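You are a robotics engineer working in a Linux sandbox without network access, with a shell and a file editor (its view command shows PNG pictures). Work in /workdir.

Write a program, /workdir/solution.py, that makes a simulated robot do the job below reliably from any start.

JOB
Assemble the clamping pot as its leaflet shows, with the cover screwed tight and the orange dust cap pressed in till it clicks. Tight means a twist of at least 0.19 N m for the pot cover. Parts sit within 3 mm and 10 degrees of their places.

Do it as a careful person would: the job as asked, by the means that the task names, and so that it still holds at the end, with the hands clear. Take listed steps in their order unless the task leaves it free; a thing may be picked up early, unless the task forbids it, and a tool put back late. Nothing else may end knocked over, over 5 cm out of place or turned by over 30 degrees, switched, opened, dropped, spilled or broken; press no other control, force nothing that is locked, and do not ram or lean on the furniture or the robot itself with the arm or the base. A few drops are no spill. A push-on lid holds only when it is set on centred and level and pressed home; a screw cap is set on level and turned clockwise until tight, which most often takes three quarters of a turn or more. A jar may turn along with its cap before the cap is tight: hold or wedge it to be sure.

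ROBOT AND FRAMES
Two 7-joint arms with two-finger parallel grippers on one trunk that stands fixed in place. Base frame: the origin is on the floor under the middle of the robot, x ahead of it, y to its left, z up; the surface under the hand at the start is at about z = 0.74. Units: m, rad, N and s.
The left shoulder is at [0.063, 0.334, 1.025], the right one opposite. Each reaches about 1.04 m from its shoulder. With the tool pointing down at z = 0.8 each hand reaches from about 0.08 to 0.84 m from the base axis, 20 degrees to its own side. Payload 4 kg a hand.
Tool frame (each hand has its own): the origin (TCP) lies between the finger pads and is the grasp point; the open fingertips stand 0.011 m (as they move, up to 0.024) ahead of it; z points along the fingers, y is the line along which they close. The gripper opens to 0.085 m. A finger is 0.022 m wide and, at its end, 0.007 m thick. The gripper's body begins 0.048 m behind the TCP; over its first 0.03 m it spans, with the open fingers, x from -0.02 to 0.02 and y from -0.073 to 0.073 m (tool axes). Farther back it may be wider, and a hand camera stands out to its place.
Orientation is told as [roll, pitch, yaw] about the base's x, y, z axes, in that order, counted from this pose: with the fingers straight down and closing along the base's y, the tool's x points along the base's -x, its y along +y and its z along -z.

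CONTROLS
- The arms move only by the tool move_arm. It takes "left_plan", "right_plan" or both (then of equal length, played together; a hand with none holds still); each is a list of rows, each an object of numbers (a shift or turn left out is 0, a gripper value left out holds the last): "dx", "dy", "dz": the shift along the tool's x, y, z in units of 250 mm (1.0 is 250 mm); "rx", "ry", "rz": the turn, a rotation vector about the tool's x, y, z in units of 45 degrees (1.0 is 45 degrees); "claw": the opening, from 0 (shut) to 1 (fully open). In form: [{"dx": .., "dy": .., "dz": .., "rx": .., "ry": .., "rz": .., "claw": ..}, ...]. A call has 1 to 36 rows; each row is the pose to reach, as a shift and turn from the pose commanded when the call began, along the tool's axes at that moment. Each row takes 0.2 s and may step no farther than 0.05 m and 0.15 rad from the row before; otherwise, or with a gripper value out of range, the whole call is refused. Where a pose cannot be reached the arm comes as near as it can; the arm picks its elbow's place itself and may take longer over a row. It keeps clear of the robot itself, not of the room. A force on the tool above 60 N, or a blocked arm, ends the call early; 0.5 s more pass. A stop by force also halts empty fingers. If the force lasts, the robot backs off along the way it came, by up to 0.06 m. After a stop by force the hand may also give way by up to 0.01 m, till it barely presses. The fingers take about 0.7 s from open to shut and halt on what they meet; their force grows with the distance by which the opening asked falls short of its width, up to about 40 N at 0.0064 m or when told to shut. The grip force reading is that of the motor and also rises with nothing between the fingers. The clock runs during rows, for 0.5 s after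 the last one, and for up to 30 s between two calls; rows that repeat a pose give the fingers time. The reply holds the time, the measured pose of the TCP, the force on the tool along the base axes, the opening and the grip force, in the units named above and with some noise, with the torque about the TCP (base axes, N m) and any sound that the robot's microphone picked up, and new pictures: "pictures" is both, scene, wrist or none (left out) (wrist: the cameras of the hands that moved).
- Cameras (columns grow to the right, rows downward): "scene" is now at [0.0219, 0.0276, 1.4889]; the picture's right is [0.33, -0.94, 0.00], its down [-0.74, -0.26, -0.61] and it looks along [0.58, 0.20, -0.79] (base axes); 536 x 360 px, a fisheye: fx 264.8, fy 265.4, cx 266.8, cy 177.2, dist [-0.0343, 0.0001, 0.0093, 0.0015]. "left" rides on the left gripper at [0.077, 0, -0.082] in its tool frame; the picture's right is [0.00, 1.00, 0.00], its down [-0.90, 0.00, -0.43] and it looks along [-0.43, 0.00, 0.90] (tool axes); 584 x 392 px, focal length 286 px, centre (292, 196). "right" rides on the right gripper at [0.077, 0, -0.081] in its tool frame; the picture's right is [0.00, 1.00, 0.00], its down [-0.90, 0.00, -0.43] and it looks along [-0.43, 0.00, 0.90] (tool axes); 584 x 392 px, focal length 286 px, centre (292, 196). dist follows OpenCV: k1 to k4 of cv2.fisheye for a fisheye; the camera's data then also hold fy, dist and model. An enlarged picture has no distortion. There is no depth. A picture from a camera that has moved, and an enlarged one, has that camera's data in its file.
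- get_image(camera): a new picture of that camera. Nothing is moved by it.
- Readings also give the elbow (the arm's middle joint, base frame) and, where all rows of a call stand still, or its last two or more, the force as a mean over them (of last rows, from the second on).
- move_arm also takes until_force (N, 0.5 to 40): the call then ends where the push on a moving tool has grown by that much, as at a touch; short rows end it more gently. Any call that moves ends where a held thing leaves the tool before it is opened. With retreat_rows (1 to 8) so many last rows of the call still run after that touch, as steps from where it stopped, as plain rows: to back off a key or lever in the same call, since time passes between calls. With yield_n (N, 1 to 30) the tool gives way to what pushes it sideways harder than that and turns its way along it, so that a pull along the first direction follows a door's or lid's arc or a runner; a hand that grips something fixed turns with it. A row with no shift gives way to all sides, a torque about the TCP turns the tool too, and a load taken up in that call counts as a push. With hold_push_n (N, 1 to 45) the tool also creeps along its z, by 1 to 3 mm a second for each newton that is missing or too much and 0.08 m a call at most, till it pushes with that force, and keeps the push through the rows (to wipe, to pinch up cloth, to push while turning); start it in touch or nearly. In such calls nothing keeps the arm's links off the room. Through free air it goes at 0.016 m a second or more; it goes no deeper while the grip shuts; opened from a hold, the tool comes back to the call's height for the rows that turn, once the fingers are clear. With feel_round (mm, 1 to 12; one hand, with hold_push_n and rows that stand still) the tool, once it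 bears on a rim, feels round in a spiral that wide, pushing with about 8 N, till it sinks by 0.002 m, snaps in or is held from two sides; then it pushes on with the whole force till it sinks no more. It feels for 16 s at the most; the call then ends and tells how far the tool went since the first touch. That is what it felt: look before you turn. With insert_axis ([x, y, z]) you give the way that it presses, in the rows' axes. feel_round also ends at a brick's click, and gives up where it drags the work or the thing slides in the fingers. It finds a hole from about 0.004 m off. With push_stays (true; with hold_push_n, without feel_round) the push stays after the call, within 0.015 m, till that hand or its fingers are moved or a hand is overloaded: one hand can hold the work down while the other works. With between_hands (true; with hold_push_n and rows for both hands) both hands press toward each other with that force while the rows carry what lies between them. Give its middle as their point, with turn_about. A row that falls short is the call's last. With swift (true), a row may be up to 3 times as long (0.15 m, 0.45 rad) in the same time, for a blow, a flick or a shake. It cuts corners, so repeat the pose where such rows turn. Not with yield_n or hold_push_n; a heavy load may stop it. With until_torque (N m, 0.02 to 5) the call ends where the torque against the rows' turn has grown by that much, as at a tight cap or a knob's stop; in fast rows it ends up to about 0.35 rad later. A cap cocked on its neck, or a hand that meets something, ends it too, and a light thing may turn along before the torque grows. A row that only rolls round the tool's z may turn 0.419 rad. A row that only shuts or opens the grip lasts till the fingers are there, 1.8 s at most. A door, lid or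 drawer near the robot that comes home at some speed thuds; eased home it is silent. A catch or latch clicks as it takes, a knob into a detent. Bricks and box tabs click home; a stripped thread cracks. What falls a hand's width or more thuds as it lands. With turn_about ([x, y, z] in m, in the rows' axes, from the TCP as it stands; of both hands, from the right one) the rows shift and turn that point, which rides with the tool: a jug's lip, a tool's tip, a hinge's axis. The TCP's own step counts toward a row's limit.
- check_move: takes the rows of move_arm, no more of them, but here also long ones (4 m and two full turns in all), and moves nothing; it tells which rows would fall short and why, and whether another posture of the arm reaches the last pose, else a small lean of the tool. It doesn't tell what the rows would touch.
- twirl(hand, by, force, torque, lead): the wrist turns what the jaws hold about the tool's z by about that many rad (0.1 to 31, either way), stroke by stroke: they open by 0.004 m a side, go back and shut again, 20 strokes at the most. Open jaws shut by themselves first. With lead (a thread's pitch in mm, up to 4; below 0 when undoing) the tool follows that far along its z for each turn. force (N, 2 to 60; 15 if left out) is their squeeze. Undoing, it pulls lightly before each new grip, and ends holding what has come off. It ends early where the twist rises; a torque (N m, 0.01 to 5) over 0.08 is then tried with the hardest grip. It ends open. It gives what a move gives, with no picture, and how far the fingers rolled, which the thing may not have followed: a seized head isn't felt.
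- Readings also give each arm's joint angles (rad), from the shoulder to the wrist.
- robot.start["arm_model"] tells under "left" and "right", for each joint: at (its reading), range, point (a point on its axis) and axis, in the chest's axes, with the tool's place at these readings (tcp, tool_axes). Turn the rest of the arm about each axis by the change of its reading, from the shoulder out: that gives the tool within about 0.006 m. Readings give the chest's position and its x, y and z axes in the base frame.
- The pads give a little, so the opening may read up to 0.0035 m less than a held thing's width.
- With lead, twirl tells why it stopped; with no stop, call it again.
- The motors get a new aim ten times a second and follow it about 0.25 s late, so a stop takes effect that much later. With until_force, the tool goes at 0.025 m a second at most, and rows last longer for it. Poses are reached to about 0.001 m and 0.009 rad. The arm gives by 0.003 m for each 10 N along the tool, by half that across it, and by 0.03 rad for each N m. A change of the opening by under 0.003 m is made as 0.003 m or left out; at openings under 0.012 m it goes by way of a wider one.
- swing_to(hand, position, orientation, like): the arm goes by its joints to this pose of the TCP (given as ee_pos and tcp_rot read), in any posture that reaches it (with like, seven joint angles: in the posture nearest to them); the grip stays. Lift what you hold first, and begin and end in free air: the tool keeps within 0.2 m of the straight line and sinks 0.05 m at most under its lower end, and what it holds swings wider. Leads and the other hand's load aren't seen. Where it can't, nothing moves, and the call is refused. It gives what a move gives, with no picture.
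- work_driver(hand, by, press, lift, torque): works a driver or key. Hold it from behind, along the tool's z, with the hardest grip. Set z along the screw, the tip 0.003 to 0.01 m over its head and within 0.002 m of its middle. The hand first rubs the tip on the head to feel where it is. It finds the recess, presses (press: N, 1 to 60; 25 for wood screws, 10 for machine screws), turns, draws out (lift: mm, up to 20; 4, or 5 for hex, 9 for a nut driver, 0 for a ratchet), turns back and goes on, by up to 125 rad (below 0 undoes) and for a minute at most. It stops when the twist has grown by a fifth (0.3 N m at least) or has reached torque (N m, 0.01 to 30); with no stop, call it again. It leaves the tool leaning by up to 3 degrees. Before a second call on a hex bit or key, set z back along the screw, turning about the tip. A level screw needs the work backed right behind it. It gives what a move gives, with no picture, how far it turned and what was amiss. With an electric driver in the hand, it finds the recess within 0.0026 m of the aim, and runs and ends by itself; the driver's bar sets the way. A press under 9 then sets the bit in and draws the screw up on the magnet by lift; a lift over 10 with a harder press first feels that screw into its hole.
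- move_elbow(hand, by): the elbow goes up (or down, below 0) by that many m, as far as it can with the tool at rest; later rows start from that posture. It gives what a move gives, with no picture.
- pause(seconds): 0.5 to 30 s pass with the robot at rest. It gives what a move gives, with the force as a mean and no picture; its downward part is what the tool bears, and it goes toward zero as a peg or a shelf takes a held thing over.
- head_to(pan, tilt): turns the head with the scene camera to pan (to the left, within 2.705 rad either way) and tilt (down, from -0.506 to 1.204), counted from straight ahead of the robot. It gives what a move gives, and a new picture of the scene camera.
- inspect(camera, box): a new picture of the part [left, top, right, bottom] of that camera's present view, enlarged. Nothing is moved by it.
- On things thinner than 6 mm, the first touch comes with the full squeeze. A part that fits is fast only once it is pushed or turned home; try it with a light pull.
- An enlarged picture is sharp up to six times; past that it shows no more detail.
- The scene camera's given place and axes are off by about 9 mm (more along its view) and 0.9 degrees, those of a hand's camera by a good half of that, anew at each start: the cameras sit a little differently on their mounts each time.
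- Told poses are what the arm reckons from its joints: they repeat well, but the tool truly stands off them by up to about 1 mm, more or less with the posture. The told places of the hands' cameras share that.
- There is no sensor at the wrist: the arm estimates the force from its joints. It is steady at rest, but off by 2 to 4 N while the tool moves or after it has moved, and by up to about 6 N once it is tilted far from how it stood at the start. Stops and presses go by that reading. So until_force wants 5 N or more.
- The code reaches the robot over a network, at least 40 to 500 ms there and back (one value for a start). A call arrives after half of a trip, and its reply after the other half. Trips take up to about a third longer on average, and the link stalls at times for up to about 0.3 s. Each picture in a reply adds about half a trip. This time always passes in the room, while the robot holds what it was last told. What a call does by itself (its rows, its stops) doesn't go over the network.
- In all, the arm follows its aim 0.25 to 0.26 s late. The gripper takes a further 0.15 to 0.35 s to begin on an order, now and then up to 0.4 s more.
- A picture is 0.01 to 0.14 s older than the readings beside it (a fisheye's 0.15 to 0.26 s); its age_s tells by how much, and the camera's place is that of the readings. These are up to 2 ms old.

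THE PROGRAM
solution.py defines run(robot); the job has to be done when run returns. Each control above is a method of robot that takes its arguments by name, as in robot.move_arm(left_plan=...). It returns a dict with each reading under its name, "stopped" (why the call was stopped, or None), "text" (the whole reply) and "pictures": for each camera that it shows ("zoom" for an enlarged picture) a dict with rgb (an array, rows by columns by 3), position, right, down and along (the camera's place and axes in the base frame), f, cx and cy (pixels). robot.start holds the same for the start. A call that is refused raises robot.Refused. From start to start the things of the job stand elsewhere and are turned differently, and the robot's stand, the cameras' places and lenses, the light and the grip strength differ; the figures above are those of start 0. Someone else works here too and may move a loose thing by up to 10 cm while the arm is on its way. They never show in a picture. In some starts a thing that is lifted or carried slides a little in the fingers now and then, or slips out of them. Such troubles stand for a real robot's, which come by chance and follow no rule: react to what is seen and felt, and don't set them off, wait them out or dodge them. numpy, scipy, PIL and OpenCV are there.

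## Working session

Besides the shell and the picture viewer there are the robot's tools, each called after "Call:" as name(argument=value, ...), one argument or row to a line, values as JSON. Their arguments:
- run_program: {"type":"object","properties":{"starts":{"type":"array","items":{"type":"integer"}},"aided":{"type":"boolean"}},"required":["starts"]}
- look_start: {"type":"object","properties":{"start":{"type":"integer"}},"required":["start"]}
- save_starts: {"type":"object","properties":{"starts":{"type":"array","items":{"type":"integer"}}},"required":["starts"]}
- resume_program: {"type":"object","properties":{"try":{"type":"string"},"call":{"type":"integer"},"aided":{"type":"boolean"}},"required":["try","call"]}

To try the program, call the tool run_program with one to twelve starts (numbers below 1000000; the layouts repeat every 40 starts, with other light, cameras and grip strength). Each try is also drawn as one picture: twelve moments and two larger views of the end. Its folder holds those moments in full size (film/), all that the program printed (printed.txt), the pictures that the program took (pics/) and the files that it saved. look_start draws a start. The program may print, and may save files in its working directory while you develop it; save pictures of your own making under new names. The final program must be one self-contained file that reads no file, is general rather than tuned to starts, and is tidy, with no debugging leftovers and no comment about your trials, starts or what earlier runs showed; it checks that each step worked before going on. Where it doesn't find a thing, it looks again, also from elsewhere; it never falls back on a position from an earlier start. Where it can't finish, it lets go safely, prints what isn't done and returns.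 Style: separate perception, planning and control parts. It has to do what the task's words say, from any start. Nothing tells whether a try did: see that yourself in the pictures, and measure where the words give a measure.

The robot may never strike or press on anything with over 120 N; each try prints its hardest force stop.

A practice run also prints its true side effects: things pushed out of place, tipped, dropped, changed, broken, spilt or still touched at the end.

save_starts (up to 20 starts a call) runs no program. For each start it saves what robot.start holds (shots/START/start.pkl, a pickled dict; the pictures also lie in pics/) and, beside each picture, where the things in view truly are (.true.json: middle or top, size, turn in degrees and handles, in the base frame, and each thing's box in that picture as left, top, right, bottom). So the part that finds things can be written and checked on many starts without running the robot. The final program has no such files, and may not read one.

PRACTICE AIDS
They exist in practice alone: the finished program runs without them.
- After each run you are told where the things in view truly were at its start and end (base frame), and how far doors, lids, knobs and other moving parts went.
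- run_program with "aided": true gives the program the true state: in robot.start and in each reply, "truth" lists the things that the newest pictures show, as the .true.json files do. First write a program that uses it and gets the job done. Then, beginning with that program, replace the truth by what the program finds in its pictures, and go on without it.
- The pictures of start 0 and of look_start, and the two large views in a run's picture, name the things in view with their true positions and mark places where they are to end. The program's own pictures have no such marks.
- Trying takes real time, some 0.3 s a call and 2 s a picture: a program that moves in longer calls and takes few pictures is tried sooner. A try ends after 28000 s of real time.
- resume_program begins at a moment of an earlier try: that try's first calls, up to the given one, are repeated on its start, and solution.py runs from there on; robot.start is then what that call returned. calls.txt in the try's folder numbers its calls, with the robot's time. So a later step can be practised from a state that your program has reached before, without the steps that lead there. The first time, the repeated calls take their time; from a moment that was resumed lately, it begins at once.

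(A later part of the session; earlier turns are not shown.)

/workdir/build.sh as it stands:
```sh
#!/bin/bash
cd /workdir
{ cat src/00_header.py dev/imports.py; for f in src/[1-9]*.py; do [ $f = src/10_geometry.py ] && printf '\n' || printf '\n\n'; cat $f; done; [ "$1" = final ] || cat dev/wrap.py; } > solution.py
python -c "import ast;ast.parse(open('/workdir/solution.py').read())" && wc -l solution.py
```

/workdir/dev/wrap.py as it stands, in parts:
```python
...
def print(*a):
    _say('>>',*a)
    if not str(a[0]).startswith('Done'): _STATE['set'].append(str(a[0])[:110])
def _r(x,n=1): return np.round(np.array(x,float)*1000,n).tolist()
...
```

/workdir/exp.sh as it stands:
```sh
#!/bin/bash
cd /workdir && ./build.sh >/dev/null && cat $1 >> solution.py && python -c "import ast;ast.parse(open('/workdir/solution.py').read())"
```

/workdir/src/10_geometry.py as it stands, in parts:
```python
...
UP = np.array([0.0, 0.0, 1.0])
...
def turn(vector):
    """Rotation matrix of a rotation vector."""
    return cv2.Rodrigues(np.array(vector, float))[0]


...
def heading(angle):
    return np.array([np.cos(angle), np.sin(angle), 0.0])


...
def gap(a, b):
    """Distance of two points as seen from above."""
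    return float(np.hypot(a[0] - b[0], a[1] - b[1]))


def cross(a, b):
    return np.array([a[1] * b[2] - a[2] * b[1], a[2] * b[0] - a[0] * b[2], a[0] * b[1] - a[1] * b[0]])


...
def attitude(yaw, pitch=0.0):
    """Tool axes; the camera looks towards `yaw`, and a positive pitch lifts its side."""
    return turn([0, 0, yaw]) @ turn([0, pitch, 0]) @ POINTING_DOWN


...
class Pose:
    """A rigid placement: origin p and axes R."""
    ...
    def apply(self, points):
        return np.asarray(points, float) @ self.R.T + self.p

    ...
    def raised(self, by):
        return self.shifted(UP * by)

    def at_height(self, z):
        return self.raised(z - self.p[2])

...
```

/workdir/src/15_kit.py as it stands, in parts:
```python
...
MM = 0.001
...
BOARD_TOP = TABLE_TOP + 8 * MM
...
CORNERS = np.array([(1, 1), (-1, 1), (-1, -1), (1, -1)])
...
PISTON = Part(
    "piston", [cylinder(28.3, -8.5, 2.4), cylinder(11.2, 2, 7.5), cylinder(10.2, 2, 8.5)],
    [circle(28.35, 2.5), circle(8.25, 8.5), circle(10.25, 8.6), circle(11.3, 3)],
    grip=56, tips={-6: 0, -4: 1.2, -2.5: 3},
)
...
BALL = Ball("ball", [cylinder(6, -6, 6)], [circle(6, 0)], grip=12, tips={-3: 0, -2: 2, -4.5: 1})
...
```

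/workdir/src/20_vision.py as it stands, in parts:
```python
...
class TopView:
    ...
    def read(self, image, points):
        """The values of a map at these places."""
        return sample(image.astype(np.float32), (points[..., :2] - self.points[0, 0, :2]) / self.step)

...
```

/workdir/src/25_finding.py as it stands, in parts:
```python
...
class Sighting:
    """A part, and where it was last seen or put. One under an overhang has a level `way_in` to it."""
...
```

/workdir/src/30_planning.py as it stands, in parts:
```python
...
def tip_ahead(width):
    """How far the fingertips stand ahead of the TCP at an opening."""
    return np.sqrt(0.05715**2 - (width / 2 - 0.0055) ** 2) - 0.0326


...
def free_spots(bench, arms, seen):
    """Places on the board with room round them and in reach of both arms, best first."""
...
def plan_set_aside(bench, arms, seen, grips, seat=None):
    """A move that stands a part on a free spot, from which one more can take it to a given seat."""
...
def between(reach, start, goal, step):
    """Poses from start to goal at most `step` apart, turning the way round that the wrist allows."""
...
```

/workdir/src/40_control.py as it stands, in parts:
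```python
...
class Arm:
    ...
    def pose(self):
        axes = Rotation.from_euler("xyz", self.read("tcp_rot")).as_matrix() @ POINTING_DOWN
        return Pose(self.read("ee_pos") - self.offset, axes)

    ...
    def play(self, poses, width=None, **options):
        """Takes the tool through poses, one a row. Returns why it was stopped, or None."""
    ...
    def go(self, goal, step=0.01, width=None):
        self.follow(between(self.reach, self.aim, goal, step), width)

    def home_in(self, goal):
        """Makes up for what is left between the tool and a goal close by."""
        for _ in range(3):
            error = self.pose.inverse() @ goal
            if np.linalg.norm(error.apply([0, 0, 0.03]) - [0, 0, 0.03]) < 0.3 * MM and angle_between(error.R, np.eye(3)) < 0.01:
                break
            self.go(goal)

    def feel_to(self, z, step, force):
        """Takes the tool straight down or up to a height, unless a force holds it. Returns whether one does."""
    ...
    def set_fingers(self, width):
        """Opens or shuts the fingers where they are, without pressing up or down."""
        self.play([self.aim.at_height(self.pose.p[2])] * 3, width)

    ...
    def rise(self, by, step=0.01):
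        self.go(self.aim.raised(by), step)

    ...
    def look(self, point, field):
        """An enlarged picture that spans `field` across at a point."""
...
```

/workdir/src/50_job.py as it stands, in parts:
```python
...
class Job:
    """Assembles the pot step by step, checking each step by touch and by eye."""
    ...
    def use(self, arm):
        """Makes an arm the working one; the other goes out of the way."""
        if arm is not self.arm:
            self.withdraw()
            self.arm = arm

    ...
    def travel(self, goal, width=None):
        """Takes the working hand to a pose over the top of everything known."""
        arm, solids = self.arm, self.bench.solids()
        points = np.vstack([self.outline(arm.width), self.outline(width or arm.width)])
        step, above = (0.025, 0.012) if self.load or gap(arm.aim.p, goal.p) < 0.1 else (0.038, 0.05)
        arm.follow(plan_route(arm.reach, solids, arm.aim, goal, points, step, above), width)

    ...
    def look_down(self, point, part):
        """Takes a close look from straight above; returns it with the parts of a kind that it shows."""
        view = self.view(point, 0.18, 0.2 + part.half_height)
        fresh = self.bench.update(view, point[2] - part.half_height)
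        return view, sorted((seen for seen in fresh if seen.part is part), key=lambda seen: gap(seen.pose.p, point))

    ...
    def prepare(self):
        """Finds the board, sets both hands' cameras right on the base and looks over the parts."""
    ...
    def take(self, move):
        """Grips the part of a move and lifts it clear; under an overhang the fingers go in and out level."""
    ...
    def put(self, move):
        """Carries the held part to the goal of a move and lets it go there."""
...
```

```bash
cd /workdir; cat > dev/e6.py <<'E'

def _run(robot):
    job=Job(robot); job.prepare()
    B=_STATE['B']; off=np.r_[(B-job.bench.base.p)[:2],0]
    hole=job.bench.base.apply([.045,.145,.012])
    job.use(job.arms[1]); arm=job.arm
    yaw=np.pi/2; u=-heading(yaw); R=attitude(yaw)
    def tr():
        v=arm.look(hole,0.06); t=min((t for t in v.rec['truth'] if t['name']=='steel ball'),key=lambda t:gap(t['centre'],hole))
        b=t['centre']-off-hole; e=arm.pose.apply([-.011*np.sign(-u@R[:,0]),0,tip_ahead(w)])-hole; F=np.array(arm.read('ft_force'))
        _STATE['out']=b[2]>.004
        return 'b%.0f,%.0f/%s e%.1f,%.1f F%.0f,%.0f|'%(b@u*1000,b[2]*1000,t['tilt'],e@u*1000,(arm.pose.p[2]-z0)*1000,F@u,F[2])
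    for w,d in [(0,2),(0,4),(.03,2),(.03,4)]:
        side=cross(UP,u)*(w/2+.0036)*(w>0)
        T=lambda a,z:Pose(hole+side+u*(a-11)*MM+UP*(z*MM+tip_ahead(w)),R)
        try:
            job.travel(T(-9,25),w); arm.go(T(-9,8)); arm.home_in(T(-9,8)); arm.feel_to(T(0,-5).p[2],.7*MM,6); z0=arm.pose.p[2]; dz=(z0-T(0,0).p[2])*1000
            _b.print('\nw',w,'d',d,'touch %.1f'%dz,tr(),end=' ')
            arm.play([T(-9,dz+.3)]*2)
            path=[(-4.5+d,.3),(-4.1+d,2),(-3.3+d,4.1)]+[(7-(11.1-d)*np.cos(a),(11.1-d)*np.sin(a)+d*.37) for a in np.radians([45,70,95,120])]
            for a,z in path:
                g=T(a,z+dz); arm.play(between(arm.reach,arm.aim,g,.7*MM)+[g]); _b.print(tr(),end=' ')
        except Setback as e: _b.print('  ',e,tr())
        arm.rise(.02); _b.print(tr())
        if _STATE['out']: break
E
./exp.sh dev/e6.py
```

```text
(no output)
```

Call:
run_program(
  starts=[5],
  aided=true,
)

```text
start 5: the program ran to its end; ended at 216 s after 132 calls; force stops 0; side effects: none; picture: runs/036_start5/film.png
truly, at the start (base frame, m): die spring middle [0.71, 0.141, 0.759], turned -52.0 degrees; die spring middle [0.605, 0.046, 0.759], turned -162.0 degrees; die spring middle [0.453, 0.234, 0.759], turned -136.0 degrees; die spring middle [0.681, 0.228, 0.759], turned -12.0 degrees; pot piston middle [0.518, 0.242, 0.756], turned 111.0 degrees; ball cage middle [0.492, 0.093, 0.753], turned 120.0 degrees; steel ball middle [0.666, 0.284, 0.754], turned -82.0 degrees; steel ball middle [0.644, 0.116, 0.758], turned -12.0 degrees; steel ball middle [0.592, 0.096, 0.754], turned -111.0 degrees; pot cover middle [0.619, -0.309, 0.783], turned 115.0 degrees; dust cap middle [0.548, -0.189, 0.761], turned -108.0 degrees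; clamping pot base middle [0.6, -0.03, 0.772], turned -90.0 degrees; pot kit board middle [0.57, -0.03, 0.75], turned -90.0 degrees; sliding jaw middle [0.66, 0.478, 0.751], turned 92.0 degrees
truly, at the end (base frame, m): die spring middle [0.71, 0.141, 0.759], turned -52.0 degrees; die spring middle [0.605, 0.046, 0.759], turned -162.0 degrees; die spring middle [0.453, 0.234, 0.759], turned -136.0 degrees; die spring middle [0.681, 0.228, 0.759], turned -12.0 degrees; pot piston middle [0.518, 0.242, 0.756], turned 111.0 degrees; ball cage middle [0.492, 0.093, 0.753], turned 120.0 degrees; steel ball middle [0.666, 0.284, 0.754], turned -83.0 degrees; steel ball middle [0.645, 0.115, 0.758], turned -26.0 degrees; steel ball middle [0.592, 0.096, 0.754], turned -111.0 degrees; pot cover middle [0.619, -0.309, 0.783], turned 115.0 degrees; dust cap middle [0.548, -0.189, 0.761], turned -108.0 degrees; clamping pot base middle [0.6, -0.03, 0.772], turned -90.0 degrees; pot kit board middle [0.57, -0.03, 0.75], turned -90.0 degrees; towel middle [0.846, 0.195, 0.759], its own corners [[0.829, 0.186, 0.741], [0.787, 0.111, 0.752], [0.896, 0.11, 0.741], [0.931, 0.313, 0.741]], 25% lying open; leaflet middle [0.868, -0.147, 0.873], turned -91.0 degrees; clamping knob middle [0.747, 0.458, 0.758], turned -90.0 degrees

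w 0 d 2 touch -0.5 b-1,-2/31 e-8.7,0.0 F1,2| b1,-2/37 e-3.3,0.2 F-1,-2| b1,-2/43 e-2.6,1.3 F-1,-1| b1,-2/50 e-0.9,4.1 F-0,-0| b1,-2/50 e0.1,7.0 F-1,-1| b1,-2/50 e3.4,8.9 F1,-1| b1,-2/50 e7.4,9.1 F0,0| b1,-2/50 e11.7,8.5 F0,-1| b1,-2/50 e11.6,28.4 F1,-1|

w 0 d 4 touch -0.6 b1,-2/50 e-9.0,0.0 F-0,-0| b1,-2/53 e-2.9,0.4 F-4,-0| b1,-1/57 e-2.6,1.5 F-3,-0| b1,-2/75 e1.0,3.7 F0,1| b1,-2/75 e2.1,6.2 F0,-1| b1,-2/75 e4.9,7.9 F0,-0| b1,-2/75 e7.0,8.0 F0,-1| b1,-2/75 e10.4,7.1 F0,-1| b1,-2/75 e10.5,27.5 F-0,-0|

w 0.03 d 2 touch -0.7 b1,-2/75 e-9.7,0.0 F-0,6| b1,-2/76 e-3.5,0.4 F-2,0| b1,-1/83 e-2.9,2.0 F-2,-0| b1,-2/98 e-1.2,3.7 F-0,-0| b1,-2/98 e0.9,7.2 F-1,-1| b1,-2/98 e4.3,9.2 F-0,-1| b1,-2/98 e7.6,9.2 F0,0| b1,-2/98 e12.0,8.3 F-0,-2| b1,-2/98 e11.4,28.4 F-0,-2|

w 0.03 d 4 touch -0.8 b1,-2/98 e-8.9,0.0 F0,1| b1,-2/98 e-3.2,0.4 F-3,0| b1,-1/103 e-2.8,1.5 F-4,1| b-0,-2/115 e0.6,4.1 F-1,-1| b-0,-2/115 e1.6,6.6 F-2,-0| b-0,-2/115 e4.7,8.1 F-1,-1| b-0,-2/115 e7.8,8.5 F1,-1| b-0,-2/115 e9.8,7.5 F-1,-0| b-0,-2/115 e10.4,27.5 F-0,-1|
clean
```

```bash
cd /workdir; cat > dev/e7.py <<'E'

def _run(robot):
    job=Job(robot); job.prepare()
    job.use(job.arms[1]); arm=job.arm
    spot=job.bench.base.apply([-.09,.05,0])
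    spot=free_spots(job.bench,job.arms,Sighting(PISTON,Pose(spot)))[0]
    for w,p,r in [(0,0,0),(0,15,0),(0,35,0),(0,-35,0),(0,0,15),(0,0,35),(0,0,-35),(0,25,25),(0,0,0),(.012,0,0),(.04,0,0)]:
        R=attitude(np.pi-.3,np.radians(p))@turn([np.radians(r),0,0])
        C=np.array([[a*.011,b*(w/2+.0072),tip_ahead(w)] for a,b in CORNERS]); c=C[np.argmin(C@R[2])]
        T=lambda z:Pose(spot+UP*z*MM,R)@Pose(-c)
        try:
            job.travel(T(25),w); arm.go(T(5)); arm.feel_to(T(-8).p[2],.7*MM,6); arm.play([arm.aim]*3)
            _b.print(w,p,r,'touch %.2f'%((arm.pose.apply(C)[:,2].min()-BOARD_TOP)*1000),np.round(arm.read('ft_force')[2]),end=' | '); arm.rise(.02)
        except Setback as e: _b.print(e)
    # inner edge over the side of the rack
    R=attitude(np.pi/2); w=.05; edge=job.bench.base.apply([.062,.168,.012]); _b.print()
    for over in (-1.5,-.5,.5,1.5,2.5,3.5,5):
        T=lambda z:Pose(edge+[-w/2-over*MM,0,z*MM+tip_ahead(w)],R)
        if over==-1.5: job.travel(T(25),w); w=arm.width
        arm.go(T(4)); arm.home_in(T(4)); arm.feel_to(T(-5).p[2],.7*MM,6)
        _b.print('over %.1f -> %.1f z %.1f'%(over,(edge[0]-arm.pose.p[0]-w/2)*1000,(arm.pose.p[2]-T(0).p[2])*1000),end=' | '); arm.rise(.01)
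E
sed -i 's/edge=job.bench.base.apply(\[.062,.168,.012\])/edge=job.bench.base.apply([.062,.135,.012])/; s/w=.05; edge/w=.041; edge/' dev/e7.py; ./exp.sh dev/e7.py
```

```text
(no output)
```

Call:
run_program(
  starts=[5],
)

```text
start 5: the program ran to its end; ended at 300 s after 143 calls; force stops 0; side effects: none; picture: runs/037_start5/film.png
truly, at the start (base frame, m): die spring middle [0.71, 0.141, 0.759], turned -52.0 degrees; die spring middle [0.605, 0.046, 0.759], turned -162.0 degrees; die spring middle [0.453, 0.234, 0.759], turned -136.0 degrees; die spring middle [0.681, 0.228, 0.759], turned -12.0 degrees; pot piston middle [0.518, 0.242, 0.756], turned 111.0 degrees; ball cage middle [0.492, 0.093, 0.753], turned 120.0 degrees; steel ball middle [0.666, 0.284, 0.754], turned -82.0 degrees; steel ball middle [0.644, 0.116, 0.758], turned -12.0 degrees; steel ball middle [0.592, 0.096, 0.754], turned -111.0 degrees; pot cover middle [0.619, -0.309, 0.783], turned 115.0 degrees; dust cap middle [0.548, -0.189, 0.761], turned -108.0 degrees; clamping pot base middle [0.6, -0.03, 0.772], turned -90.0 degrees; pot kit board middle [0.57, -0.03, 0.75], turned -90.0 degrees; sliding jaw middle [0.66, 0.478, 0.751], turned 92.0 degrees
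truly, at the end (base frame, m): die spring middle [0.71, 0.141, 0.759], turned -52.0 degrees; die spring middle [0.605, 0.046, 0.759], turned -162.0 degrees; die spring middle [0.453, 0.234, 0.759], turned -136.0 degrees; die spring middle [0.681, 0.228, 0.759], turned -12.0 degrees; pot piston middle [0.518, 0.242, 0.756], turned 111.0 degrees; ball cage middle [0.492, 0.093, 0.753], turned 120.0 degrees; steel ball middle [0.666, 0.284, 0.754], turned -82.0 degrees; steel ball middle [0.645, 0.116, 0.758], turned -12.0 degrees; steel ball middle [0.592, 0.096, 0.754], turned -111.0 degrees; pot cover middle [0.619, -0.309, 0.783], turned 115.0 degrees; dust cap middle [0.548, -0.189, 0.761], turned -108.0 degrees; clamping pot base middle [0.6, -0.03, 0.772], turned -90.0 degrees; pot kit board middle [0.57, -0.03, 0.75], turned -90.0 degrees; towel middle [0.846, 0.195, 0.759], its own corners [[0.829, 0.186, 0.741], [0.787, 0.111, 0.752], [0.896, 0.11, 0.741], [0.931, 0.313, 0.741]], 25% lying open; leaflet middle [0.868, -0.147, 0.873], turned -91.0 degrees; clamping knob middle [0.747, 0.458, 0.758], turned -90.0 degrees
0 0 0 touch -0.74 1.0 | 0 15 0 touch -0.72 -0.0 | 0 35 0 touch -0.71 0.0 | 0 -35 0 touch 1.15 3.0 | 0 0 15 touch -1.54 0.0 | 0 0 35 touch -2.40 -0.0 | 0 0 -35 touch -2.02 -0.0 | 0 25 25 touch -2.04 0.0 | 0 0 0 touch -0.70 -0.0 | 0.012 0 0 touch -0.47 -0.0 | 0.04 0 0 touch -0.63 -1.0 | 
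over -1.5 -> -1.0 z -5.0 | over -0.5 -> -0.7 z -4.4 | over 0.5 -> -0.4 z -4.7 | over 1.5 -> 0.1 z -2.1 | over 2.5 -> 2.1 z -0.8 | over 3.5 -> 2.3 z -1.3 | over 5.0 -> 4.0 z -1.1 | clean
```

```bash
cd /workdir; cat > dev/e6.py <<'E'

def _run(robot):
    job=Job(robot); job.prepare()
    B=_STATE['B']; off=np.r_[(B-job.bench.base.p)[:2],0]
    hole=job.bench.base.apply([.045,.145,.012])
    job.use(job.arms[1]); arm=job.arm
    yaw=np.pi/2; u=heading(yaw)
    def tr():
        v=arm.look(hole,0.06); t=min((t for t in v.rec['truth'] if t['name']=='steel ball'),key=lambda t:gap(t['centre'],hole),default=None)
        e=arm.pose.apply(c)-hole; F=np.array(arm.read('ft_force')); s='?'
        if t and gap(t['centre'],hole)<.03:
            b=t['centre']-off-hole; _STATE['out']=b[2]>.004; s='%.0f,%.0f/%s'%(b@u*1000,b[2]*1000,t['tilt'])
        return 'b%s e%.1f,%.1f F%.0f,%.0f|'%(s,e@u*1000,e[2]*1000-dz,F@u,F[2])
    for w,d,beta,roll in [(0,3,40,0),(0,3,40,12),(.03,3,40,0),(.03,4,35,0)]:
        R=attitude(yaw,np.radians(beta))@turn([np.radians(roll),0,0]); dz=0
        c=np.array([-.011,w/2+.002*(w>0),tip_ahead(w)])
        if roll: c=min((c+[0,s*.003,0] for s in (-1,1)),key=lambda c:c@R[2])
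        T=lambda a,z:Pose(hole+u*a*MM+UP*(z+dz)*MM,R)@Pose(-c)
        try:
            job.travel(T(-11,25),w); arm.go(T(-11,8)); arm.home_in(T(-11,8)); arm.feel_to(T(0,-5).p[2],.7*MM,6); dz=(arm.pose.p[2]-T(0,0).p[2])*1000
            _b.print('\nw',w,'d',d,beta,roll,'touch %.1f'%dz,tr(),end=' ')
            al=np.radians(42); k=np.array([np.cos(al/2),-np.sin(al/2)])*d
            arm.play([T(-11,0)]*2)
            path=[np.array([-5.3,-1.5])+k]+[np.array([-5.3,-.7])+k+h*np.array([np.sin(al),1+np.cos(al)]) for h in (0,.9,1.8,2.7)]+[(7-(11.2-d)*np.cos(a),(11.2-d)*np.sin(a)) for a in np.radians([35,50,70,90,110])]
            for a,z in path:
                g=T(a,z); arm.play(between(arm.reach,arm.aim,g,.7*MM)+[g]); _b.print(tr(),end=' ')
        except Setback as e: _b.print('  ',e,tr())
        arm.rise(.02); _b.print(tr())
        if _STATE.get('out'): break
E
./exp.sh dev/e6.py
```

```text
(no output)
```

Call:
run_program(
  starts=[5],
  aided=true,
)

```text
start 5: the program ran to its end; ended at 233 s after 156 calls; force stops 0; side effects: none; picture: runs/038_start5/film.png
truly, at the start (base frame, m): die spring middle [0.71, 0.141, 0.759], turned -52.0 degrees; die spring middle [0.605, 0.046, 0.759], turned -162.0 degrees; die spring middle [0.453, 0.234, 0.759], turned -136.0 degrees; die spring middle [0.681, 0.228, 0.759], turned -12.0 degrees; pot piston middle [0.518, 0.242, 0.756], turned 111.0 degrees; ball cage middle [0.492, 0.093, 0.753], turned 120.0 degrees; steel ball middle [0.666, 0.284, 0.754], turned -82.0 degrees; steel ball middle [0.644, 0.116, 0.758], turned -12.0 degrees; steel ball middle [0.592, 0.096, 0.754], turned -111.0 degrees; pot cover middle [0.619, -0.309, 0.783], turned 115.0 degrees; dust cap middle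 [0.548, -0.189, 0.761], turned -108.0 degrees; clamping pot base middle [0.6, -0.03, 0.772], turned -90.0 degrees; pot kit board middle [0.57, -0.03, 0.75], turned -90.0 degrees; sliding jaw middle [0.66, 0.478, 0.751], turned 92.0 degrees
truly, at the end (base frame, m): die spring middle [0.71, 0.141, 0.759], turned -52.0 degrees; die spring middle [0.605, 0.046, 0.759], turned -162.0 degrees; die spring middle [0.453, 0.234, 0.759], turned -136.0 degrees; die spring middle [0.681, 0.228, 0.759], turned -12.0 degrees; pot piston middle [0.518, 0.242, 0.756], turned 111.0 degrees; ball cage middle [0.492, 0.093, 0.753], turned 120.0 degrees; steel ball middle [0.666, 0.284, 0.754], turned -82.0 degrees; steel ball middle [0.645, 0.116, 0.758], turned 26.0 degrees; steel ball middle [0.592, 0.096, 0.754], turned -111.0 degrees; pot cover middle [0.619, -0.309, 0.783], turned 115.0 degrees; dust cap middle [0.548, -0.189, 0.761], turned -108.0 degrees; clamping pot base middle [0.6, -0.03, 0.772], turned -90.0 degrees; pot kit board middle [0.57, -0.03, 0.75], turned -90.0 degrees; towel middle [0.846, 0.195, 0.759], its own corners [[0.829, 0.186, 0.741], [0.787, 0.111, 0.752], [0.896, 0.11, 0.741], [0.931, 0.313, 0.741]], 25% lying open; leaflet middle [0.868, -0.147, 0.873], turned -91.0 degrees; clamping knob middle [0.747, 0.458, 0.758], turned -90.0 degrees

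w 0 d 3 40 0 touch -0.6 b1,-2/31 e-10.7,0.0 F-1,1| b1,-2/30 e-6.3,-0.0 F-6,5| b1,-2/30 e-6.3,-0.0 F-7,3| b1,-2/30 e-6.2,0.1 F-7,2| b1,-2/37 e-4.7,1.9 F-6,2| b1,-2/41 e-1.6,3.6 F-3,4| b1,-2/42 e0.7,4.7 F0,0| b1,-2/42 e1.7,6.2 F0,0| b1,-2/42 e4.1,7.1 F-1,-1| b1,-2/42 e7.4,8.1 F-2,-1| b1,-2/42 e9.5,7.0 F-1,1| b1,-2/42 e9.8,27.4 F-0,0|

w 0 d 3 40 12 touch -0.2 b1,-2/42 e-10.7,0.0 F-1,1| b1,-2/43 e-6.8,-0.9 F-7,2| b1,-2/44 e-6.7,-0.9 F-8,1| b1,-2/52 e-6.0,0.3 F-7,0| b1,-2/64 e-4.8,1.4 F-5,0| b1,-2/77 e-3.3,2.7 F-4,0| b1,-2/85 e0.4,3.9 F0,-2| b1,-2/85 e2.5,5.3 F-2,-2| b1,-2/85 e4.7,6.7 F-0,-2| b1,-2/85 e6.8,7.4 F-2,-2| b1,-2/85 e9.3,7.4 F-1,-2| b1,-2/85 e9.8,27.2 F0,-1|

w 0.03 d 3 40 0 touch -0.2 b1,-2/85 e-10.7,-0.1 F-0,0| b1,-2/87 e-6.2,-0.4 F-6,4| b1,-2/87 e-6.2,-0.4 F-6,4| b1,-2/95 e-5.6,0.3 F-7,1| b1,-2/105 e-4.1,1.4 F-6,2| b1,-2/105 e-0.5,3.1 F-2,2| b1,-2/104 e0.6,4.0 F0,-1| b1,-2/104 e1.5,5.3 F-1,-2| b1,-2/104 e4.8,7.5 F-0,-0| b1,-2/104 e6.9,7.3 F-0,-1| b1,-2/104 e10.2,7.2 F-2,-1| b1,-2/104 e10.0,27.3 F-1,-2|

w 0.03 d 4 35 0 touch -0.3 b1,-2/104 e-11.1,-0.0 F-0,1| b1,-2/103 e-6.2,-0.6 F-7,5| b1,-2/104 e-6.2,-0.6 F-7,3| b1,-2/109 e-5.9,-0.4 F-7,2| b1,-2/125 e-3.8,1.5 F-6,2| b1,-2/123 e-0.1,3.0 F-2,2| b1,-2/123 e1.0,4.0 F-1,-2| b1,-2/123 e2.2,5.3 F-1,-2| b1,-2/123 e4.6,6.5 F0,-2| b1,-2/123 e7.0,6.4 F0,-2| b1,-2/123 e9.9,6.5 F0,-1| b1,-2/123 e9.8,26.5 F-1,-0|
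clean
```

```bash
cd /workdir; python - <<'E'
s=open('dev/e6.py').read()
s=s.replace("[(0,3,40,0),(0,3,40,12),(.03,3,40,0),(.03,4,35,0)]","[(0,3,30,15),(0,3,22,15),(0,3,15,20),(0,2,27,-25)]")
a=s.index("            al=np"); b=s.index("            for a,z in path")
s=s[:a]+"""            al=np.radians(max(beta,28)); k=np.array([np.cos(al/2),-np.sin(al/2)])*d
            arm.play([T(-11,0)]*2); arm.play(between(arm.reach,arm.aim,T(-3,-2.2),.7*MM)+[T(-3,-2.2)]*2); _b.print(tr(),end=' ')
            e=arm.pose.apply(c)-hole; e=np.array([e@u*1000,e[2]*1000-dz]); step=np.array([np.sin(al),1+np.cos(al)])
            top=e+2.2*step; piv=top+11.5*k/d
            path=[e+k+h*step for h in (.7,1.4,2.2)]+[piv+(11.5-d)*np.array([-np.cos(a),np.sin(a)]) for a in np.radians([27,40,60,85,110])]
"""+s[b:]
open('dev/e6.py','w').write(s)
E
./exp.sh dev/e6.py
```

```text
(no output)
```

Call:
run_program(
  starts=[5],
  aided=true,
)

```text
start 5: the program ran to its end; ended at 234 s after 151 calls; force stops 0; side effects: none; picture: runs/039_start5/film.png
truly, at the start (base frame, m): die spring middle [0.71, 0.141, 0.759], turned -52.0 degrees; die spring middle [0.605, 0.046, 0.759], turned -162.0 degrees; die spring middle [0.453, 0.234, 0.759], turned -136.0 degrees; die spring middle [0.681, 0.228, 0.759], turned -12.0 degrees; pot piston middle [0.518, 0.242, 0.756], turned 111.0 degrees; ball cage middle [0.492, 0.093, 0.753], turned 120.0 degrees; steel ball middle [0.666, 0.284, 0.754], turned -82.0 degrees; steel ball middle [0.644, 0.116, 0.758], turned -12.0 degrees; steel ball middle [0.592, 0.096, 0.754], turned -111.0 degrees; pot cover middle [0.619, -0.309, 0.783], turned 115.0 degrees; dust cap middle [0.548, -0.189, 0.761], turned -108.0 degrees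; clamping pot base middle [0.6, -0.03, 0.772], turned -90.0 degrees; pot kit board middle [0.57, -0.03, 0.75], turned -90.0 degrees; sliding jaw middle [0.66, 0.478, 0.751], turned 92.0 degrees
truly, at the end (base frame, m): die spring middle [0.71, 0.141, 0.759], turned -52.0 degrees; die spring middle [0.605, 0.046, 0.759], turned -162.0 degrees; die spring middle [0.453, 0.234, 0.759], turned -136.0 degrees; die spring middle [0.681, 0.228, 0.759], turned -12.0 degrees; pot piston middle [0.518, 0.242, 0.756], turned 111.0 degrees; ball cage middle [0.492, 0.093, 0.753], turned 120.0 degrees; steel ball middle [0.666, 0.284, 0.754], turned -82.0 degrees; steel ball middle [0.645, 0.116, 0.758], turned 5.0 degrees; steel ball middle [0.592, 0.096, 0.754], turned -111.0 degrees; pot cover middle [0.619, -0.309, 0.783], turned 115.0 degrees; dust cap middle [0.548, -0.189, 0.761], turned -108.0 degrees; clamping pot base middle [0.6, -0.03, 0.772], turned -90.0 degrees; pot kit board middle [0.57, -0.03, 0.75], turned -90.0 degrees; towel middle [0.846, 0.195, 0.759], its own corners [[0.829, 0.186, 0.741], [0.787, 0.111, 0.752], [0.896, 0.11, 0.741], [0.931, 0.313, 0.741]], 25% lying open; leaflet middle [0.868, -0.147, 0.873], turned -91.0 degrees; clamping knob middle [0.747, 0.458, 0.758], turned -90.0 degrees

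w 0 d 3 30 15 touch -0.3 b1,-2/31 e-10.3,-0.0 F-0,1| b1,-2/31 e-6.1,-0.9 F-6,3| b1,-2/31 e-6.1,-0.2 F-6,1| b1,-1/31 e-5.3,1.3 F-6,0| b1,-1/32 e-5.0,2.2 F-6,0| b0,-2/38 e-0.3,3.9 F-1,1| b0,-2/39 e0.7,5.9 F1,-1| b0,-2/39 e2.5,8.0 F-1,-1| b0,-2/39 e5.8,9.2 F-2,-2| b0,-2/39 e9.6,8.0 F-0,-1| b0,-2/39 e9.7,28.2 F-2,-1|

w 0 d 3 22 15 touch -0.4 b0,-2/39 e-10.4,0.0 F-1,0| b1,-2/44 e-5.6,-0.9 F-5,2| b1,-2/46 e-5.5,-0.5 F-6,-0| b1,-1/53 e-5.3,0.8 F-6,1| b1,-2/75 e-3.2,2.6 F-3,1| b1,-2/87 e-0.6,3.7 F-0,-1| b1,-2/85 e0.5,6.3 F0,-1| b1,-2/85 e2.8,7.2 F-0,-2| b1,-2/85 e6.0,8.4 F-2,-2| b1,-2/85 e9.4,8.4 F-1,-0| b1,-2/85 e9.7,28.2 F1,-0|

w 0 d 3 15 20 touch -0.2 b1,-2/85 e-10.7,0.0 F0,0| b1,-2/86 e-5.8,-0.6 F-5,3| b1,-2/87 e-5.3,-0.7 F-5,-1| b1,-2/90 e-5.3,0.1 F-5,-1| b1,-1/98 e-5.0,1.7 F-4,-1| b1,-2/126 e-0.7,3.9 F-2,-3| b1,-2/126 e-0.2,5.3 F-2,-2| b1,-2/126 e2.2,7.4 F-1,-1| b1,-2/126 e5.6,8.7 F0,-1| b1,-2/126 e9.3,9.0 F-1,-0| b1,-2/126 e9.5,28.5 F-0,-1|

w 0 d 2 27 -25 touch -0.4 b1,-2/126 e-10.4,0.1 F-0,1| b1,-2/126 e-5.6,-0.6 F-4,4| b1,-2/130 e-5.4,-0.0 F-4,1| b1,-1/133 e-5.2,0.5 F-4,1| b1,-2/155 e-4.4,2.7 F-5,1| b1,-2/157 e-2.4,4.3 F-1,-2| b1,-2/157 e-1.4,6.5 F-0,-2| b1,-2/157 e1.7,8.5 F0,-1| b1,-2/157 e5.3,9.6 F-0,-1| b1,-2/157 e9.0,9.9 F0,-0| b1,-2/157 e9.0,29.6 F1,0|
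clean
```

```bash
cd /workdir; cat > dev/e8.py <<'E'

def _run(robot):
    job=Job(robot); job.prepare()
    B=_STATE['B']; off=np.r_[(B-job.bench.base.p)[:2],0]
    hole=job.bench.base.apply([.045,.145,.012])
    job.use(job.arms[1]); arm=job.arm
    def tr():
        v=arm.look(hole,0.12); t=min((t for t in v.rec['truth'] if t['name']=='steel ball'),key=lambda t:gap(t['centre'],hole))
        b=t['centre']-off-hole; _STATE['out']=np.linalg.norm(b)>.006
        return 'b%s/%s'%(_r(b,0),t['tilt'])
    for yaw,d,beta,roll,st in TRIALS:
        u=heading(yaw); R=attitude(yaw,np.radians(beta))@turn([np.radians(roll),0,0]); dz=0
        c=min((np.array([-.011,s*.0035,tip_ahead(0)]) for s in (-1,1)),key=lambda c:c@R[2])
        T=lambda a,z:Pose(hole+u*a*MM+UP*(z+dz)*MM,R)@Pose(-c)
        def E():
            e=arm.pose.apply(c)-hole; return np.array([e@u*1000,e[2]*1000-dz])
        try:
            job.travel(T(-11,15),0.); arm.go(T(-11,5)); arm.home_in(T(-11,5)); arm.feel_to(T(0,-5).p[2],.7*MM,6); dz=(arm.pose.p[2]-T(0,0).p[2])*1000
            al=np.radians(max(beta,28)); k=np.array([np.cos(al/2),-np.sin(al/2)])*d
            arm.play([T(-11,0)]*2); arm.play(between(arm.reach,arm.aim,T(-6+d,-3),.7*MM)+[T(-6+d,-3)]*2)
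            e=E(); step=np.array([np.sin(al),1+np.cos(al)]); top=e+2.0*step; piv=top+11.5*k/d
            path=[e+k+h*step for h in np.arange(0,2.01,.1)]+[piv+(11.5-d)*np.array([-np.cos(a),np.sin(a)]) for a in np.arange(al/2,2.0,.2/(11.5-d))]
            path=path[::int(st/.2)]+path[-1:]
            arm.play([T(*p) for p in path[:1]*2+path+path[-1:]*2])
            arm.rise(.02); _b.print(round(yaw,1),d,beta,roll,st,np.round(e,1),tr())
        except Setback as e: _b.print('  ',e,tr())
        if _STATE.get('out'): break
y=np.pi/2
TRIALS=[(y,3,30,15,1),(y,3,30,15,3),(y,5,30,15,2),(y,1.8,30,15,2),(y,3,33,20,2),(y,3,27,20,2),(y,7,27,20,2),(y,3,30,20,6),(np.pi,3,30,20,2),(np.pi+.5,3,30,20,2),(np.pi-.4,3,30,-20,2),(np.pi-.8,3,30,20,2)]
E
./exp.sh dev/e8.py
```

```text
(no output)
```

Call:
run_program(
  starts=[5],
  aided=true,
)

```text
start 5: the program ran to its end; ended at 370 s after 173 calls; force stops 0; side effects: none; picture: runs/040_start5/film.png
truly, at the start (base frame, m): die spring middle [0.71, 0.141, 0.759], turned -52.0 degrees; die spring middle [0.605, 0.046, 0.759], turned -162.0 degrees; die spring middle [0.453, 0.234, 0.759], turned -136.0 degrees; die spring middle [0.681, 0.228, 0.759], turned -12.0 degrees; pot piston middle [0.518, 0.242, 0.756], turned 111.0 degrees; ball cage middle [0.492, 0.093, 0.753], turned 120.0 degrees; steel ball middle [0.666, 0.284, 0.754], turned -82.0 degrees; steel ball middle [0.644, 0.116, 0.758], turned -12.0 degrees; steel ball middle [0.592, 0.096, 0.754], turned -111.0 degrees; pot cover middle [0.619, -0.309, 0.783], turned 115.0 degrees; dust cap middle [0.548, -0.189, 0.761], turned -108.0 degrees; clamping pot base middle [0.6, -0.03, 0.772], turned -90.0 degrees; pot kit board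 middle [0.57, -0.03, 0.75], turned -90.0 degrees; sliding jaw middle [0.66, 0.478, 0.751], turned 92.0 degrees
truly, at the end (base frame, m): die spring middle [0.71, 0.141, 0.759], turned -52.0 degrees; die spring middle [0.605, 0.046, 0.759], turned -162.0 degrees; die spring middle [0.453, 0.234, 0.759], turned -136.0 degrees; die spring middle [0.681, 0.228, 0.759], turned -12.0 degrees; pot piston middle [0.518, 0.242, 0.756], turned 111.0 degrees; ball cage middle [0.492, 0.093, 0.753], turned 120.0 degrees; steel ball middle [0.666, 0.284, 0.754], turned -82.0 degrees; steel ball middle [0.645, 0.116, 0.758], turned -162.0 degrees; steel ball middle [0.592, 0.096, 0.754], turned -111.0 degrees; pot cover middle [0.619, -0.309, 0.783], turned 115.0 degrees; dust cap middle [0.548, -0.189, 0.761], turned -108.0 degrees; clamping pot base middle [0.6, -0.03, 0.772], turned -90.0 degrees; pot kit board middle [0.57, -0.03, 0.75], turned -90.0 degrees; towel middle [0.846, 0.195, 0.759], its own corners [[0.829, 0.186, 0.741], [0.787, 0.111, 0.752], [0.896, 0.11, 0.741], [0.931, 0.313, 0.741]], 25% lying open; leaflet middle [0.868, -0.147, 0.873], turned -91.0 degrees; clamping knob middle [0.747, 0.458, 0.758], turned -90.0 degrees
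1.6 3 30 15 1 [-6.4 -1. ] b[0.0, 1.0, -2.0]/49
1.6 3 30 15 3 [-6.4 -1.1] b[0.0, -0.0, -2.0]/78
1.6 5 30 15 2 [-6.5 -0.8] b[0.0, 1.0, -2.0]/107
1.6 1.8 30 15 2 [-6.4 -0.8] b[0.0, -0.0, -2.0]/157
1.6 3 33 20 2 [-6.6 -1.1] b[0.0, 1.0, -2.0]/150
1.6 3 27 20 2 [-6.1 -0.9] b[0.0, 1.0, -2.0]/108
1.6 7 27 20 2 [-6.  -0.9] b[0.0, -0.0, -2.0]/76
1.6 3 30 20 6 [-6.  -1.1] b[0.0, 1.0, -2.0]/37
3.1 3 30 20 2 [-5.9 -1. ] b[0.0, -0.0, -2.0]/82
3.6 3 30 20 2 [-5.4 -1.4] b[-1.0, -0.0, -2.0]/132
2.7 3 30 -20 2 [-6.2 -0.8] b[-1.0, -0.0, -2.0]/145
2.3 3 30 20 2 [-6.4 -0.5] b[0.0, 1.0, -2.0]/102
clean
```

```bash
cd /workdir; cat > dev/e9.py <<'E'

def _run(robot):
    job=Job(robot); job.prepare()
    B=_STATE['B']; off=np.r_[(B-job.bench.base.p)[:2],0]
    job.use(job.arms[1]); arm=job.arm
    seen=min((s for s in job.bench.loose if s.part is BALL),key=lambda s:gap(s.pose.p,[.666,.284]))
    m=plan_set_aside(job.bench,[arm],seen,grips_from_above); job.look_down(seen.pose.p,BALL)
    job.travel(m.pick.raised(.04),.022); job.take(m); job.put(m); P=[m.goal.p]; job.bench.loose=[s for s in job.bench.loose if gap(s.pose.p,P[0])>.02]
    def loc():
        v=arm.look(P[0],0.12); t=min((t for t in v.rec['truth'] if t['name']=='steel ball'),key=lambda t:gap(t['centre'],P[0])); P[0]=t['centre']-off; P[0][2]=.754
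    for pitch,s,hs in [(0,11,(-1,0,.5,1,1.5,2,2.5)),(50,0.5,(-1,0,.5,1,1.5,2,2.5))]:
        yaw=np.pi-.2; R=attitude(yaw,np.radians(pitch)); dz=0
        T=lambda z:Pose(P[0]+heading(yaw)*s*MM+UP*(z*MM+dz),R)@Pose([11*MM,0,-tip_ahead(.012)])
        job.travel(T(25),0.022); loc(); arm.go(T(8)); arm.home_in(T(8)); arm.feel_to(T(-16).p[2],.7*MM,6); arm.play([arm.aim]*2)
        dz=arm.pose.p[2]-T(-6).p[2]; _b.print('\np%d touch %.1f'%(pitch,dz*1000),end=' | ')
        for h in hs:
            arm.go(arm.aim.at_height(T(15).p[2]),width=.022); loc(); arm.go(T(8)); arm.home_in(T(8)); arm.go(T(h),.003); arm.home_in(T(h))
            hh=h+(arm.pose.p[2]-T(h).p[2])*1000; w=0
            try:
                arm.set_fingers(0.); w=arm.width; h2=h+(arm.pose.p[2]-T(h).p[2])*1000
                if w>.008: arm.go(arm.aim.raised(.003),.003); arm.play([arm.aim]*5)
            except Setback: h2=h+(arm.pose.p[2]-T(h).p[2])*1000
            _b.print('h%.1f>%.1f w%.1f -> %.1f'%(hh,h2,w*1000,arm.width*1000),end=' | ')
            if arm.width>.008: arm.go(T(h+.3),.003)
            arm.set_fingers(.022)
E
./exp.sh dev/e9.py
```

```text
(no output)
```

Call:
run_program(
  starts=[5],
  aided=true,
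)

```text
start 5: the program ran to its end; ended at 256 s after 154 calls; force stops 0; side effects: none; picture: runs/041_start5/film.png
truly, at the start (base frame, m): die spring middle [0.71, 0.141, 0.759], turned -52.0 degrees; die spring middle [0.605, 0.046, 0.759], turned -162.0 degrees; die spring middle [0.453, 0.234, 0.759], turned -136.0 degrees; die spring middle [0.681, 0.228, 0.759], turned -12.0 degrees; pot piston middle [0.518, 0.242, 0.756], turned 111.0 degrees; ball cage middle [0.492, 0.093, 0.753], turned 120.0 degrees; steel ball middle [0.666, 0.284, 0.754], turned -82.0 degrees; steel ball middle [0.644, 0.116, 0.758], turned -12.0 degrees; steel ball middle [0.592, 0.096, 0.754], turned -111.0 degrees; pot cover middle [0.619, -0.309, 0.783], turned 115.0 degrees; dust cap middle [0.548, -0.189, 0.761], turned -108.0 degrees; clamping pot base middle [0.6, -0.03, 0.772], turned -90.0 degrees; pot kit board middle [0.57, -0.03, 0.75], turned -90.0 degrees; sliding jaw middle [0.66, 0.478, 0.751], turned 92.0 degrees
truly, at the end (base frame, m): die spring middle [0.71, 0.141, 0.759], turned -52.0 degrees; die spring middle [0.605, 0.046, 0.759], turned -162.0 degrees; die spring middle [0.453, 0.234, 0.759], turned -136.0 degrees; die spring middle [0.681, 0.228, 0.759], turned -12.0 degrees; pot piston middle [0.518, 0.242, 0.756], turned 111.0 degrees; ball cage middle [0.492, 0.093, 0.753], turned 120.0 degrees; steel ball middle [0.473, -0.019, 0.754], turned -14.0 degrees; steel ball middle [0.644, 0.116, 0.758], turned -12.0 degrees; steel ball middle [0.592, 0.096, 0.754], turned -111.0 degrees; pot cover middle [0.619, -0.309, 0.783], turned 115.0 degrees; dust cap middle [0.548, -0.189, 0.761], turned -108.0 degrees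; pot kit board middle [0.57, -0.03, 0.75], turned -90.0 degrees; clamping pot base middle [0.6, -0.03, 0.772], turned -90.0 degrees; leaflet middle [0.868, -0.147, 0.873], turned -91.0 degrees; towel middle [0.846, 0.195, 0.759], its own corners [[0.829, 0.186, 0.741], [0.787, 0.111, 0.752], [0.896, 0.11, 0.741], [0.931, 0.313, 0.741]], 25% lying open

p0 touch -0.9 | h-0.7>-0.6 w11.5 -> 11.5 | h0.7>5.3 w0.0 -> 0.0 | h0.4>5.4 w0.0 -> 0.0 | h1.7>5.1 w0.0 -> 0.0 | h1.7>5.2 w0.0 -> 0.0 | h2.1>5.3 w0.0 -> 0.0 | h2.7>5.5 w0.0 -> 0.0 | CRASH p[2],.7*MM,6); arm.play([arm.aim]*2)
                                                                                                       ~~~~~~~~^^^^^^^^^^^^^
  File "solution.py", line 1449, in play
    raise Cramped(f"the {self.side} arm fell short")
<run_path>.Cramped: the left arm fell short
```

```bash
cd /workdir; python - <<'E'
s=open('dev/e8.py').read()
s=s.replace("for yaw,d,beta,roll,st in TRIALS","for yaw,d,beta,roll,st,down,lat in TRIALS").replace("s*.0035","s*lat*MM")
s=s.replace("arm.play(between(arm.reach,arm.aim,T(-6+d,-3),.7*MM)+[T(-6+d,-3)]*2)","arm.play(between(arm.reach,arm.aim,T(-6+d,-2.5),1*MM)); arm.play(between(arm.reach,arm.aim,T(-6+d,-down),1.5*MM)+[T(-6+d,-down)]*2); F=np.round(arm.read('ft_force')[2])")
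s=s.replace("arm.play([T(*p) for p in path[:1]*2+path+path[-1:]*2])","""k0=int(len(path)*.33)
            arm.play([T(*p) for p in path[:k0]+path[k0-1:k0]]); mid=tr(),np.round(E(),1)
            arm.play([T(*p) for p in path[k0:]+path[-1:]*2])""")
s=s.replace("beta,roll,st,np.round(e,1),tr())","beta,roll,st,down,lat,np.round(e,1),F,*mid,tr())")
s=s[:s.index("TRIALS=[")]+"TRIALS=[(y,d,b,20,1.2,10,l) for d,b,l in [(3,30,3.6),(3,26,3.6),(3,22,3.6),(3,30,4.8),(3,30,2.4),(1.5,28,3.6),(6,28,3.6),(3,33,3.6)]]+[(np.pi+.5,3,b,20,1.2,10,3.6) for b in (24,28,31)]\n"
open('dev/e8.py','w').write(s)
E
./exp.sh dev/e8.py
```

```text
(no output)
```

Call:
run_program(
  starts=[5],
  aided=true,
)

```text
start 5: the program ran to its end; ended at 379 s after 197 calls; force stops 0; side effects: none; picture: runs/042_start5/film.png
truly, at the start (base frame, m): die spring middle [0.71, 0.141, 0.759], turned -52.0 degrees; die spring middle [0.605, 0.046, 0.759], turned -162.0 degrees; die spring middle [0.453, 0.234, 0.759], turned -136.0 degrees; die spring middle [0.681, 0.228, 0.759], turned -12.0 degrees; pot piston middle [0.518, 0.242, 0.756], turned 111.0 degrees; ball cage middle [0.492, 0.093, 0.753], turned 120.0 degrees; steel ball middle [0.666, 0.284, 0.754], turned -82.0 degrees; steel ball middle [0.644, 0.116, 0.758], turned -12.0 degrees; steel ball middle [0.592, 0.096, 0.754], turned -111.0 degrees; pot cover middle [0.619, -0.309, 0.783], turned 115.0 degrees; dust cap middle [0.548, -0.189, 0.761], turned -108.0 degrees; clamping pot base middle [0.6, -0.03, 0.772], turned -90.0 degrees; pot kit board middle [0.57, -0.03, 0.75], turned -90.0 degrees; sliding jaw middle [0.66, 0.478, 0.751], turned 92.0 degrees
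truly, at the end (base frame, m): die spring middle [0.697, 0.056, 0.759], turned -50.0 degrees; die spring middle [0.605, 0.046, 0.759], turned -162.0 degrees; die spring middle [0.453, 0.234, 0.759], turned -136.0 degrees; die spring middle [0.681, 0.228, 0.759], turned -12.0 degrees; pot piston middle [0.518, 0.242, 0.756], turned 111.0 degrees; ball cage middle [0.492, 0.093, 0.753], turned 120.0 degrees; steel ball middle [0.666, 0.284, 0.754], turned -82.0 degrees; steel ball middle [0.645, 0.115, 0.758], turned -99.0 degrees; steel ball middle [0.592, 0.096, 0.754], turned -111.0 degrees; pot cover middle [0.619, -0.309, 0.783], turned 115.0 degrees; dust cap middle [0.548, -0.189, 0.761], turned -108.0 degrees; clamping pot base middle [0.6, -0.03, 0.772], turned -90.0 degrees; pot kit board middle [0.57, -0.03, 0.75], turned -90.0 degrees; towel middle [0.846, 0.195, 0.759], its own corners [[0.829, 0.186, 0.741], [0.787, 0.111, 0.752], [0.896, 0.11, 0.741], [0.931, 0.313, 0.741]], 25% lying open; leaflet middle [0.868, -0.147, 0.873], turned -91.0 degrees; clamping knob middle [0.747, 0.458, 0.758], turned -90.0 degrees
1.6 3 30 20 1.2 10 3.6 [-6.4 -1.1] 13.0 b[0.0, 1.0, -2.0]/46 [-3.7  2.1] b[0.0, 1.0, -2.0]/56
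1.6 3 26 20 1.2 10 3.6 [-6.2 -1. ] 12.0 b[0.0, 1.0, -1.0]/72 [-5.4  2.3] b[0.0, 1.0, -2.0]/90
1.6 3 22 20 1.2 10 3.6 [-6.  -1.2] 14.0 b[0.0, 1.0, 0.0]/109 [-5.1  2.6] b[0.0, 1.0, -2.0]/122
1.6 3 30 20 1.2 10 4.8 [-6.9 -1.1] 14.0 b[0.0, 1.0, -1.0]/141 [-5.6  2.1] b[0.0, -0.0, -2.0]/155
1.6 3 30 20 1.2 10 2.4 [-6.  -1.3] 14.0 b[0.0, 1.0, -2.0]/161 [-3.1  2.4] b[0.0, 1.0, -2.0]/148
1.6 1.5 28 20 1.2 10 3.6 [-6.2 -1.1] 15.0 b[0.0, 1.0, -2.0]/113 [-3.5  3.5] b[0.0, 1.0, -2.0]/113
1.6 6 28 20 1.2 10 3.6 [-6.  -1.3] 13.0 b[0.0, 1.0, -1.0]/105 [-5.5  0.4] b[0.0, 1.0, -2.0]/71
1.6 3 33 20 1.2 10 3.6 [-6.5 -1.3] 15.0 b[0.0, 1.0, -1.0]/57 [-5.2  1.8] b[0.0, 1.0, -2.0]/39
3.6 3 24 20 1.2 10 3.6 [-5.  -0.9] 13.0 b[-1.0, -0.0, 0.0]/71 [-3.6  2.9] b[-1.0, -0.0, -2.0]/93
3.6 3 28 20 1.2 10 3.6 [-5.2 -1.3] 14.0 b[-1.0, -0.0, -2.0]/132 [-1.9  2.9] b[-1.0, -0.0, -2.0]/141
3.6 3 31 20 1.2 10 3.6 [-5.6 -1.3] 15.0 b[-1.0, -0.0, 0.0]/156 [-4.4  2.3] b[0.0, -0.0, -2.0]/140
clean
```

```bash
cd /workdir; python - <<'E'
s=open('dev/e8.py').read()
a=s.index("k0=int"); b=s.index("            arm.rise(.02)")
s=s[:a]+"arm.play([T(*p) for p in path[1:]+path[-1:]*2])\n"+s[b:]
s=s.replace("F,*mid,tr())","F,tr())")
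s=s[:s.index("TRIALS=[")]+"TRIALS=[(w,d,b,20,st,dn,3.9) for w in (np.pi+.5,y,np.pi) for d,b,st,dn in [(3,29,2,12),(3,25,3,20),(5,29,4,22),(2,31,2,20),(8,27,4,22),(4,21,2,20)]]\n"
open('dev/e8.py','w').write(s)
E
./exp.sh dev/e8.py
```

```text
(no output)
```

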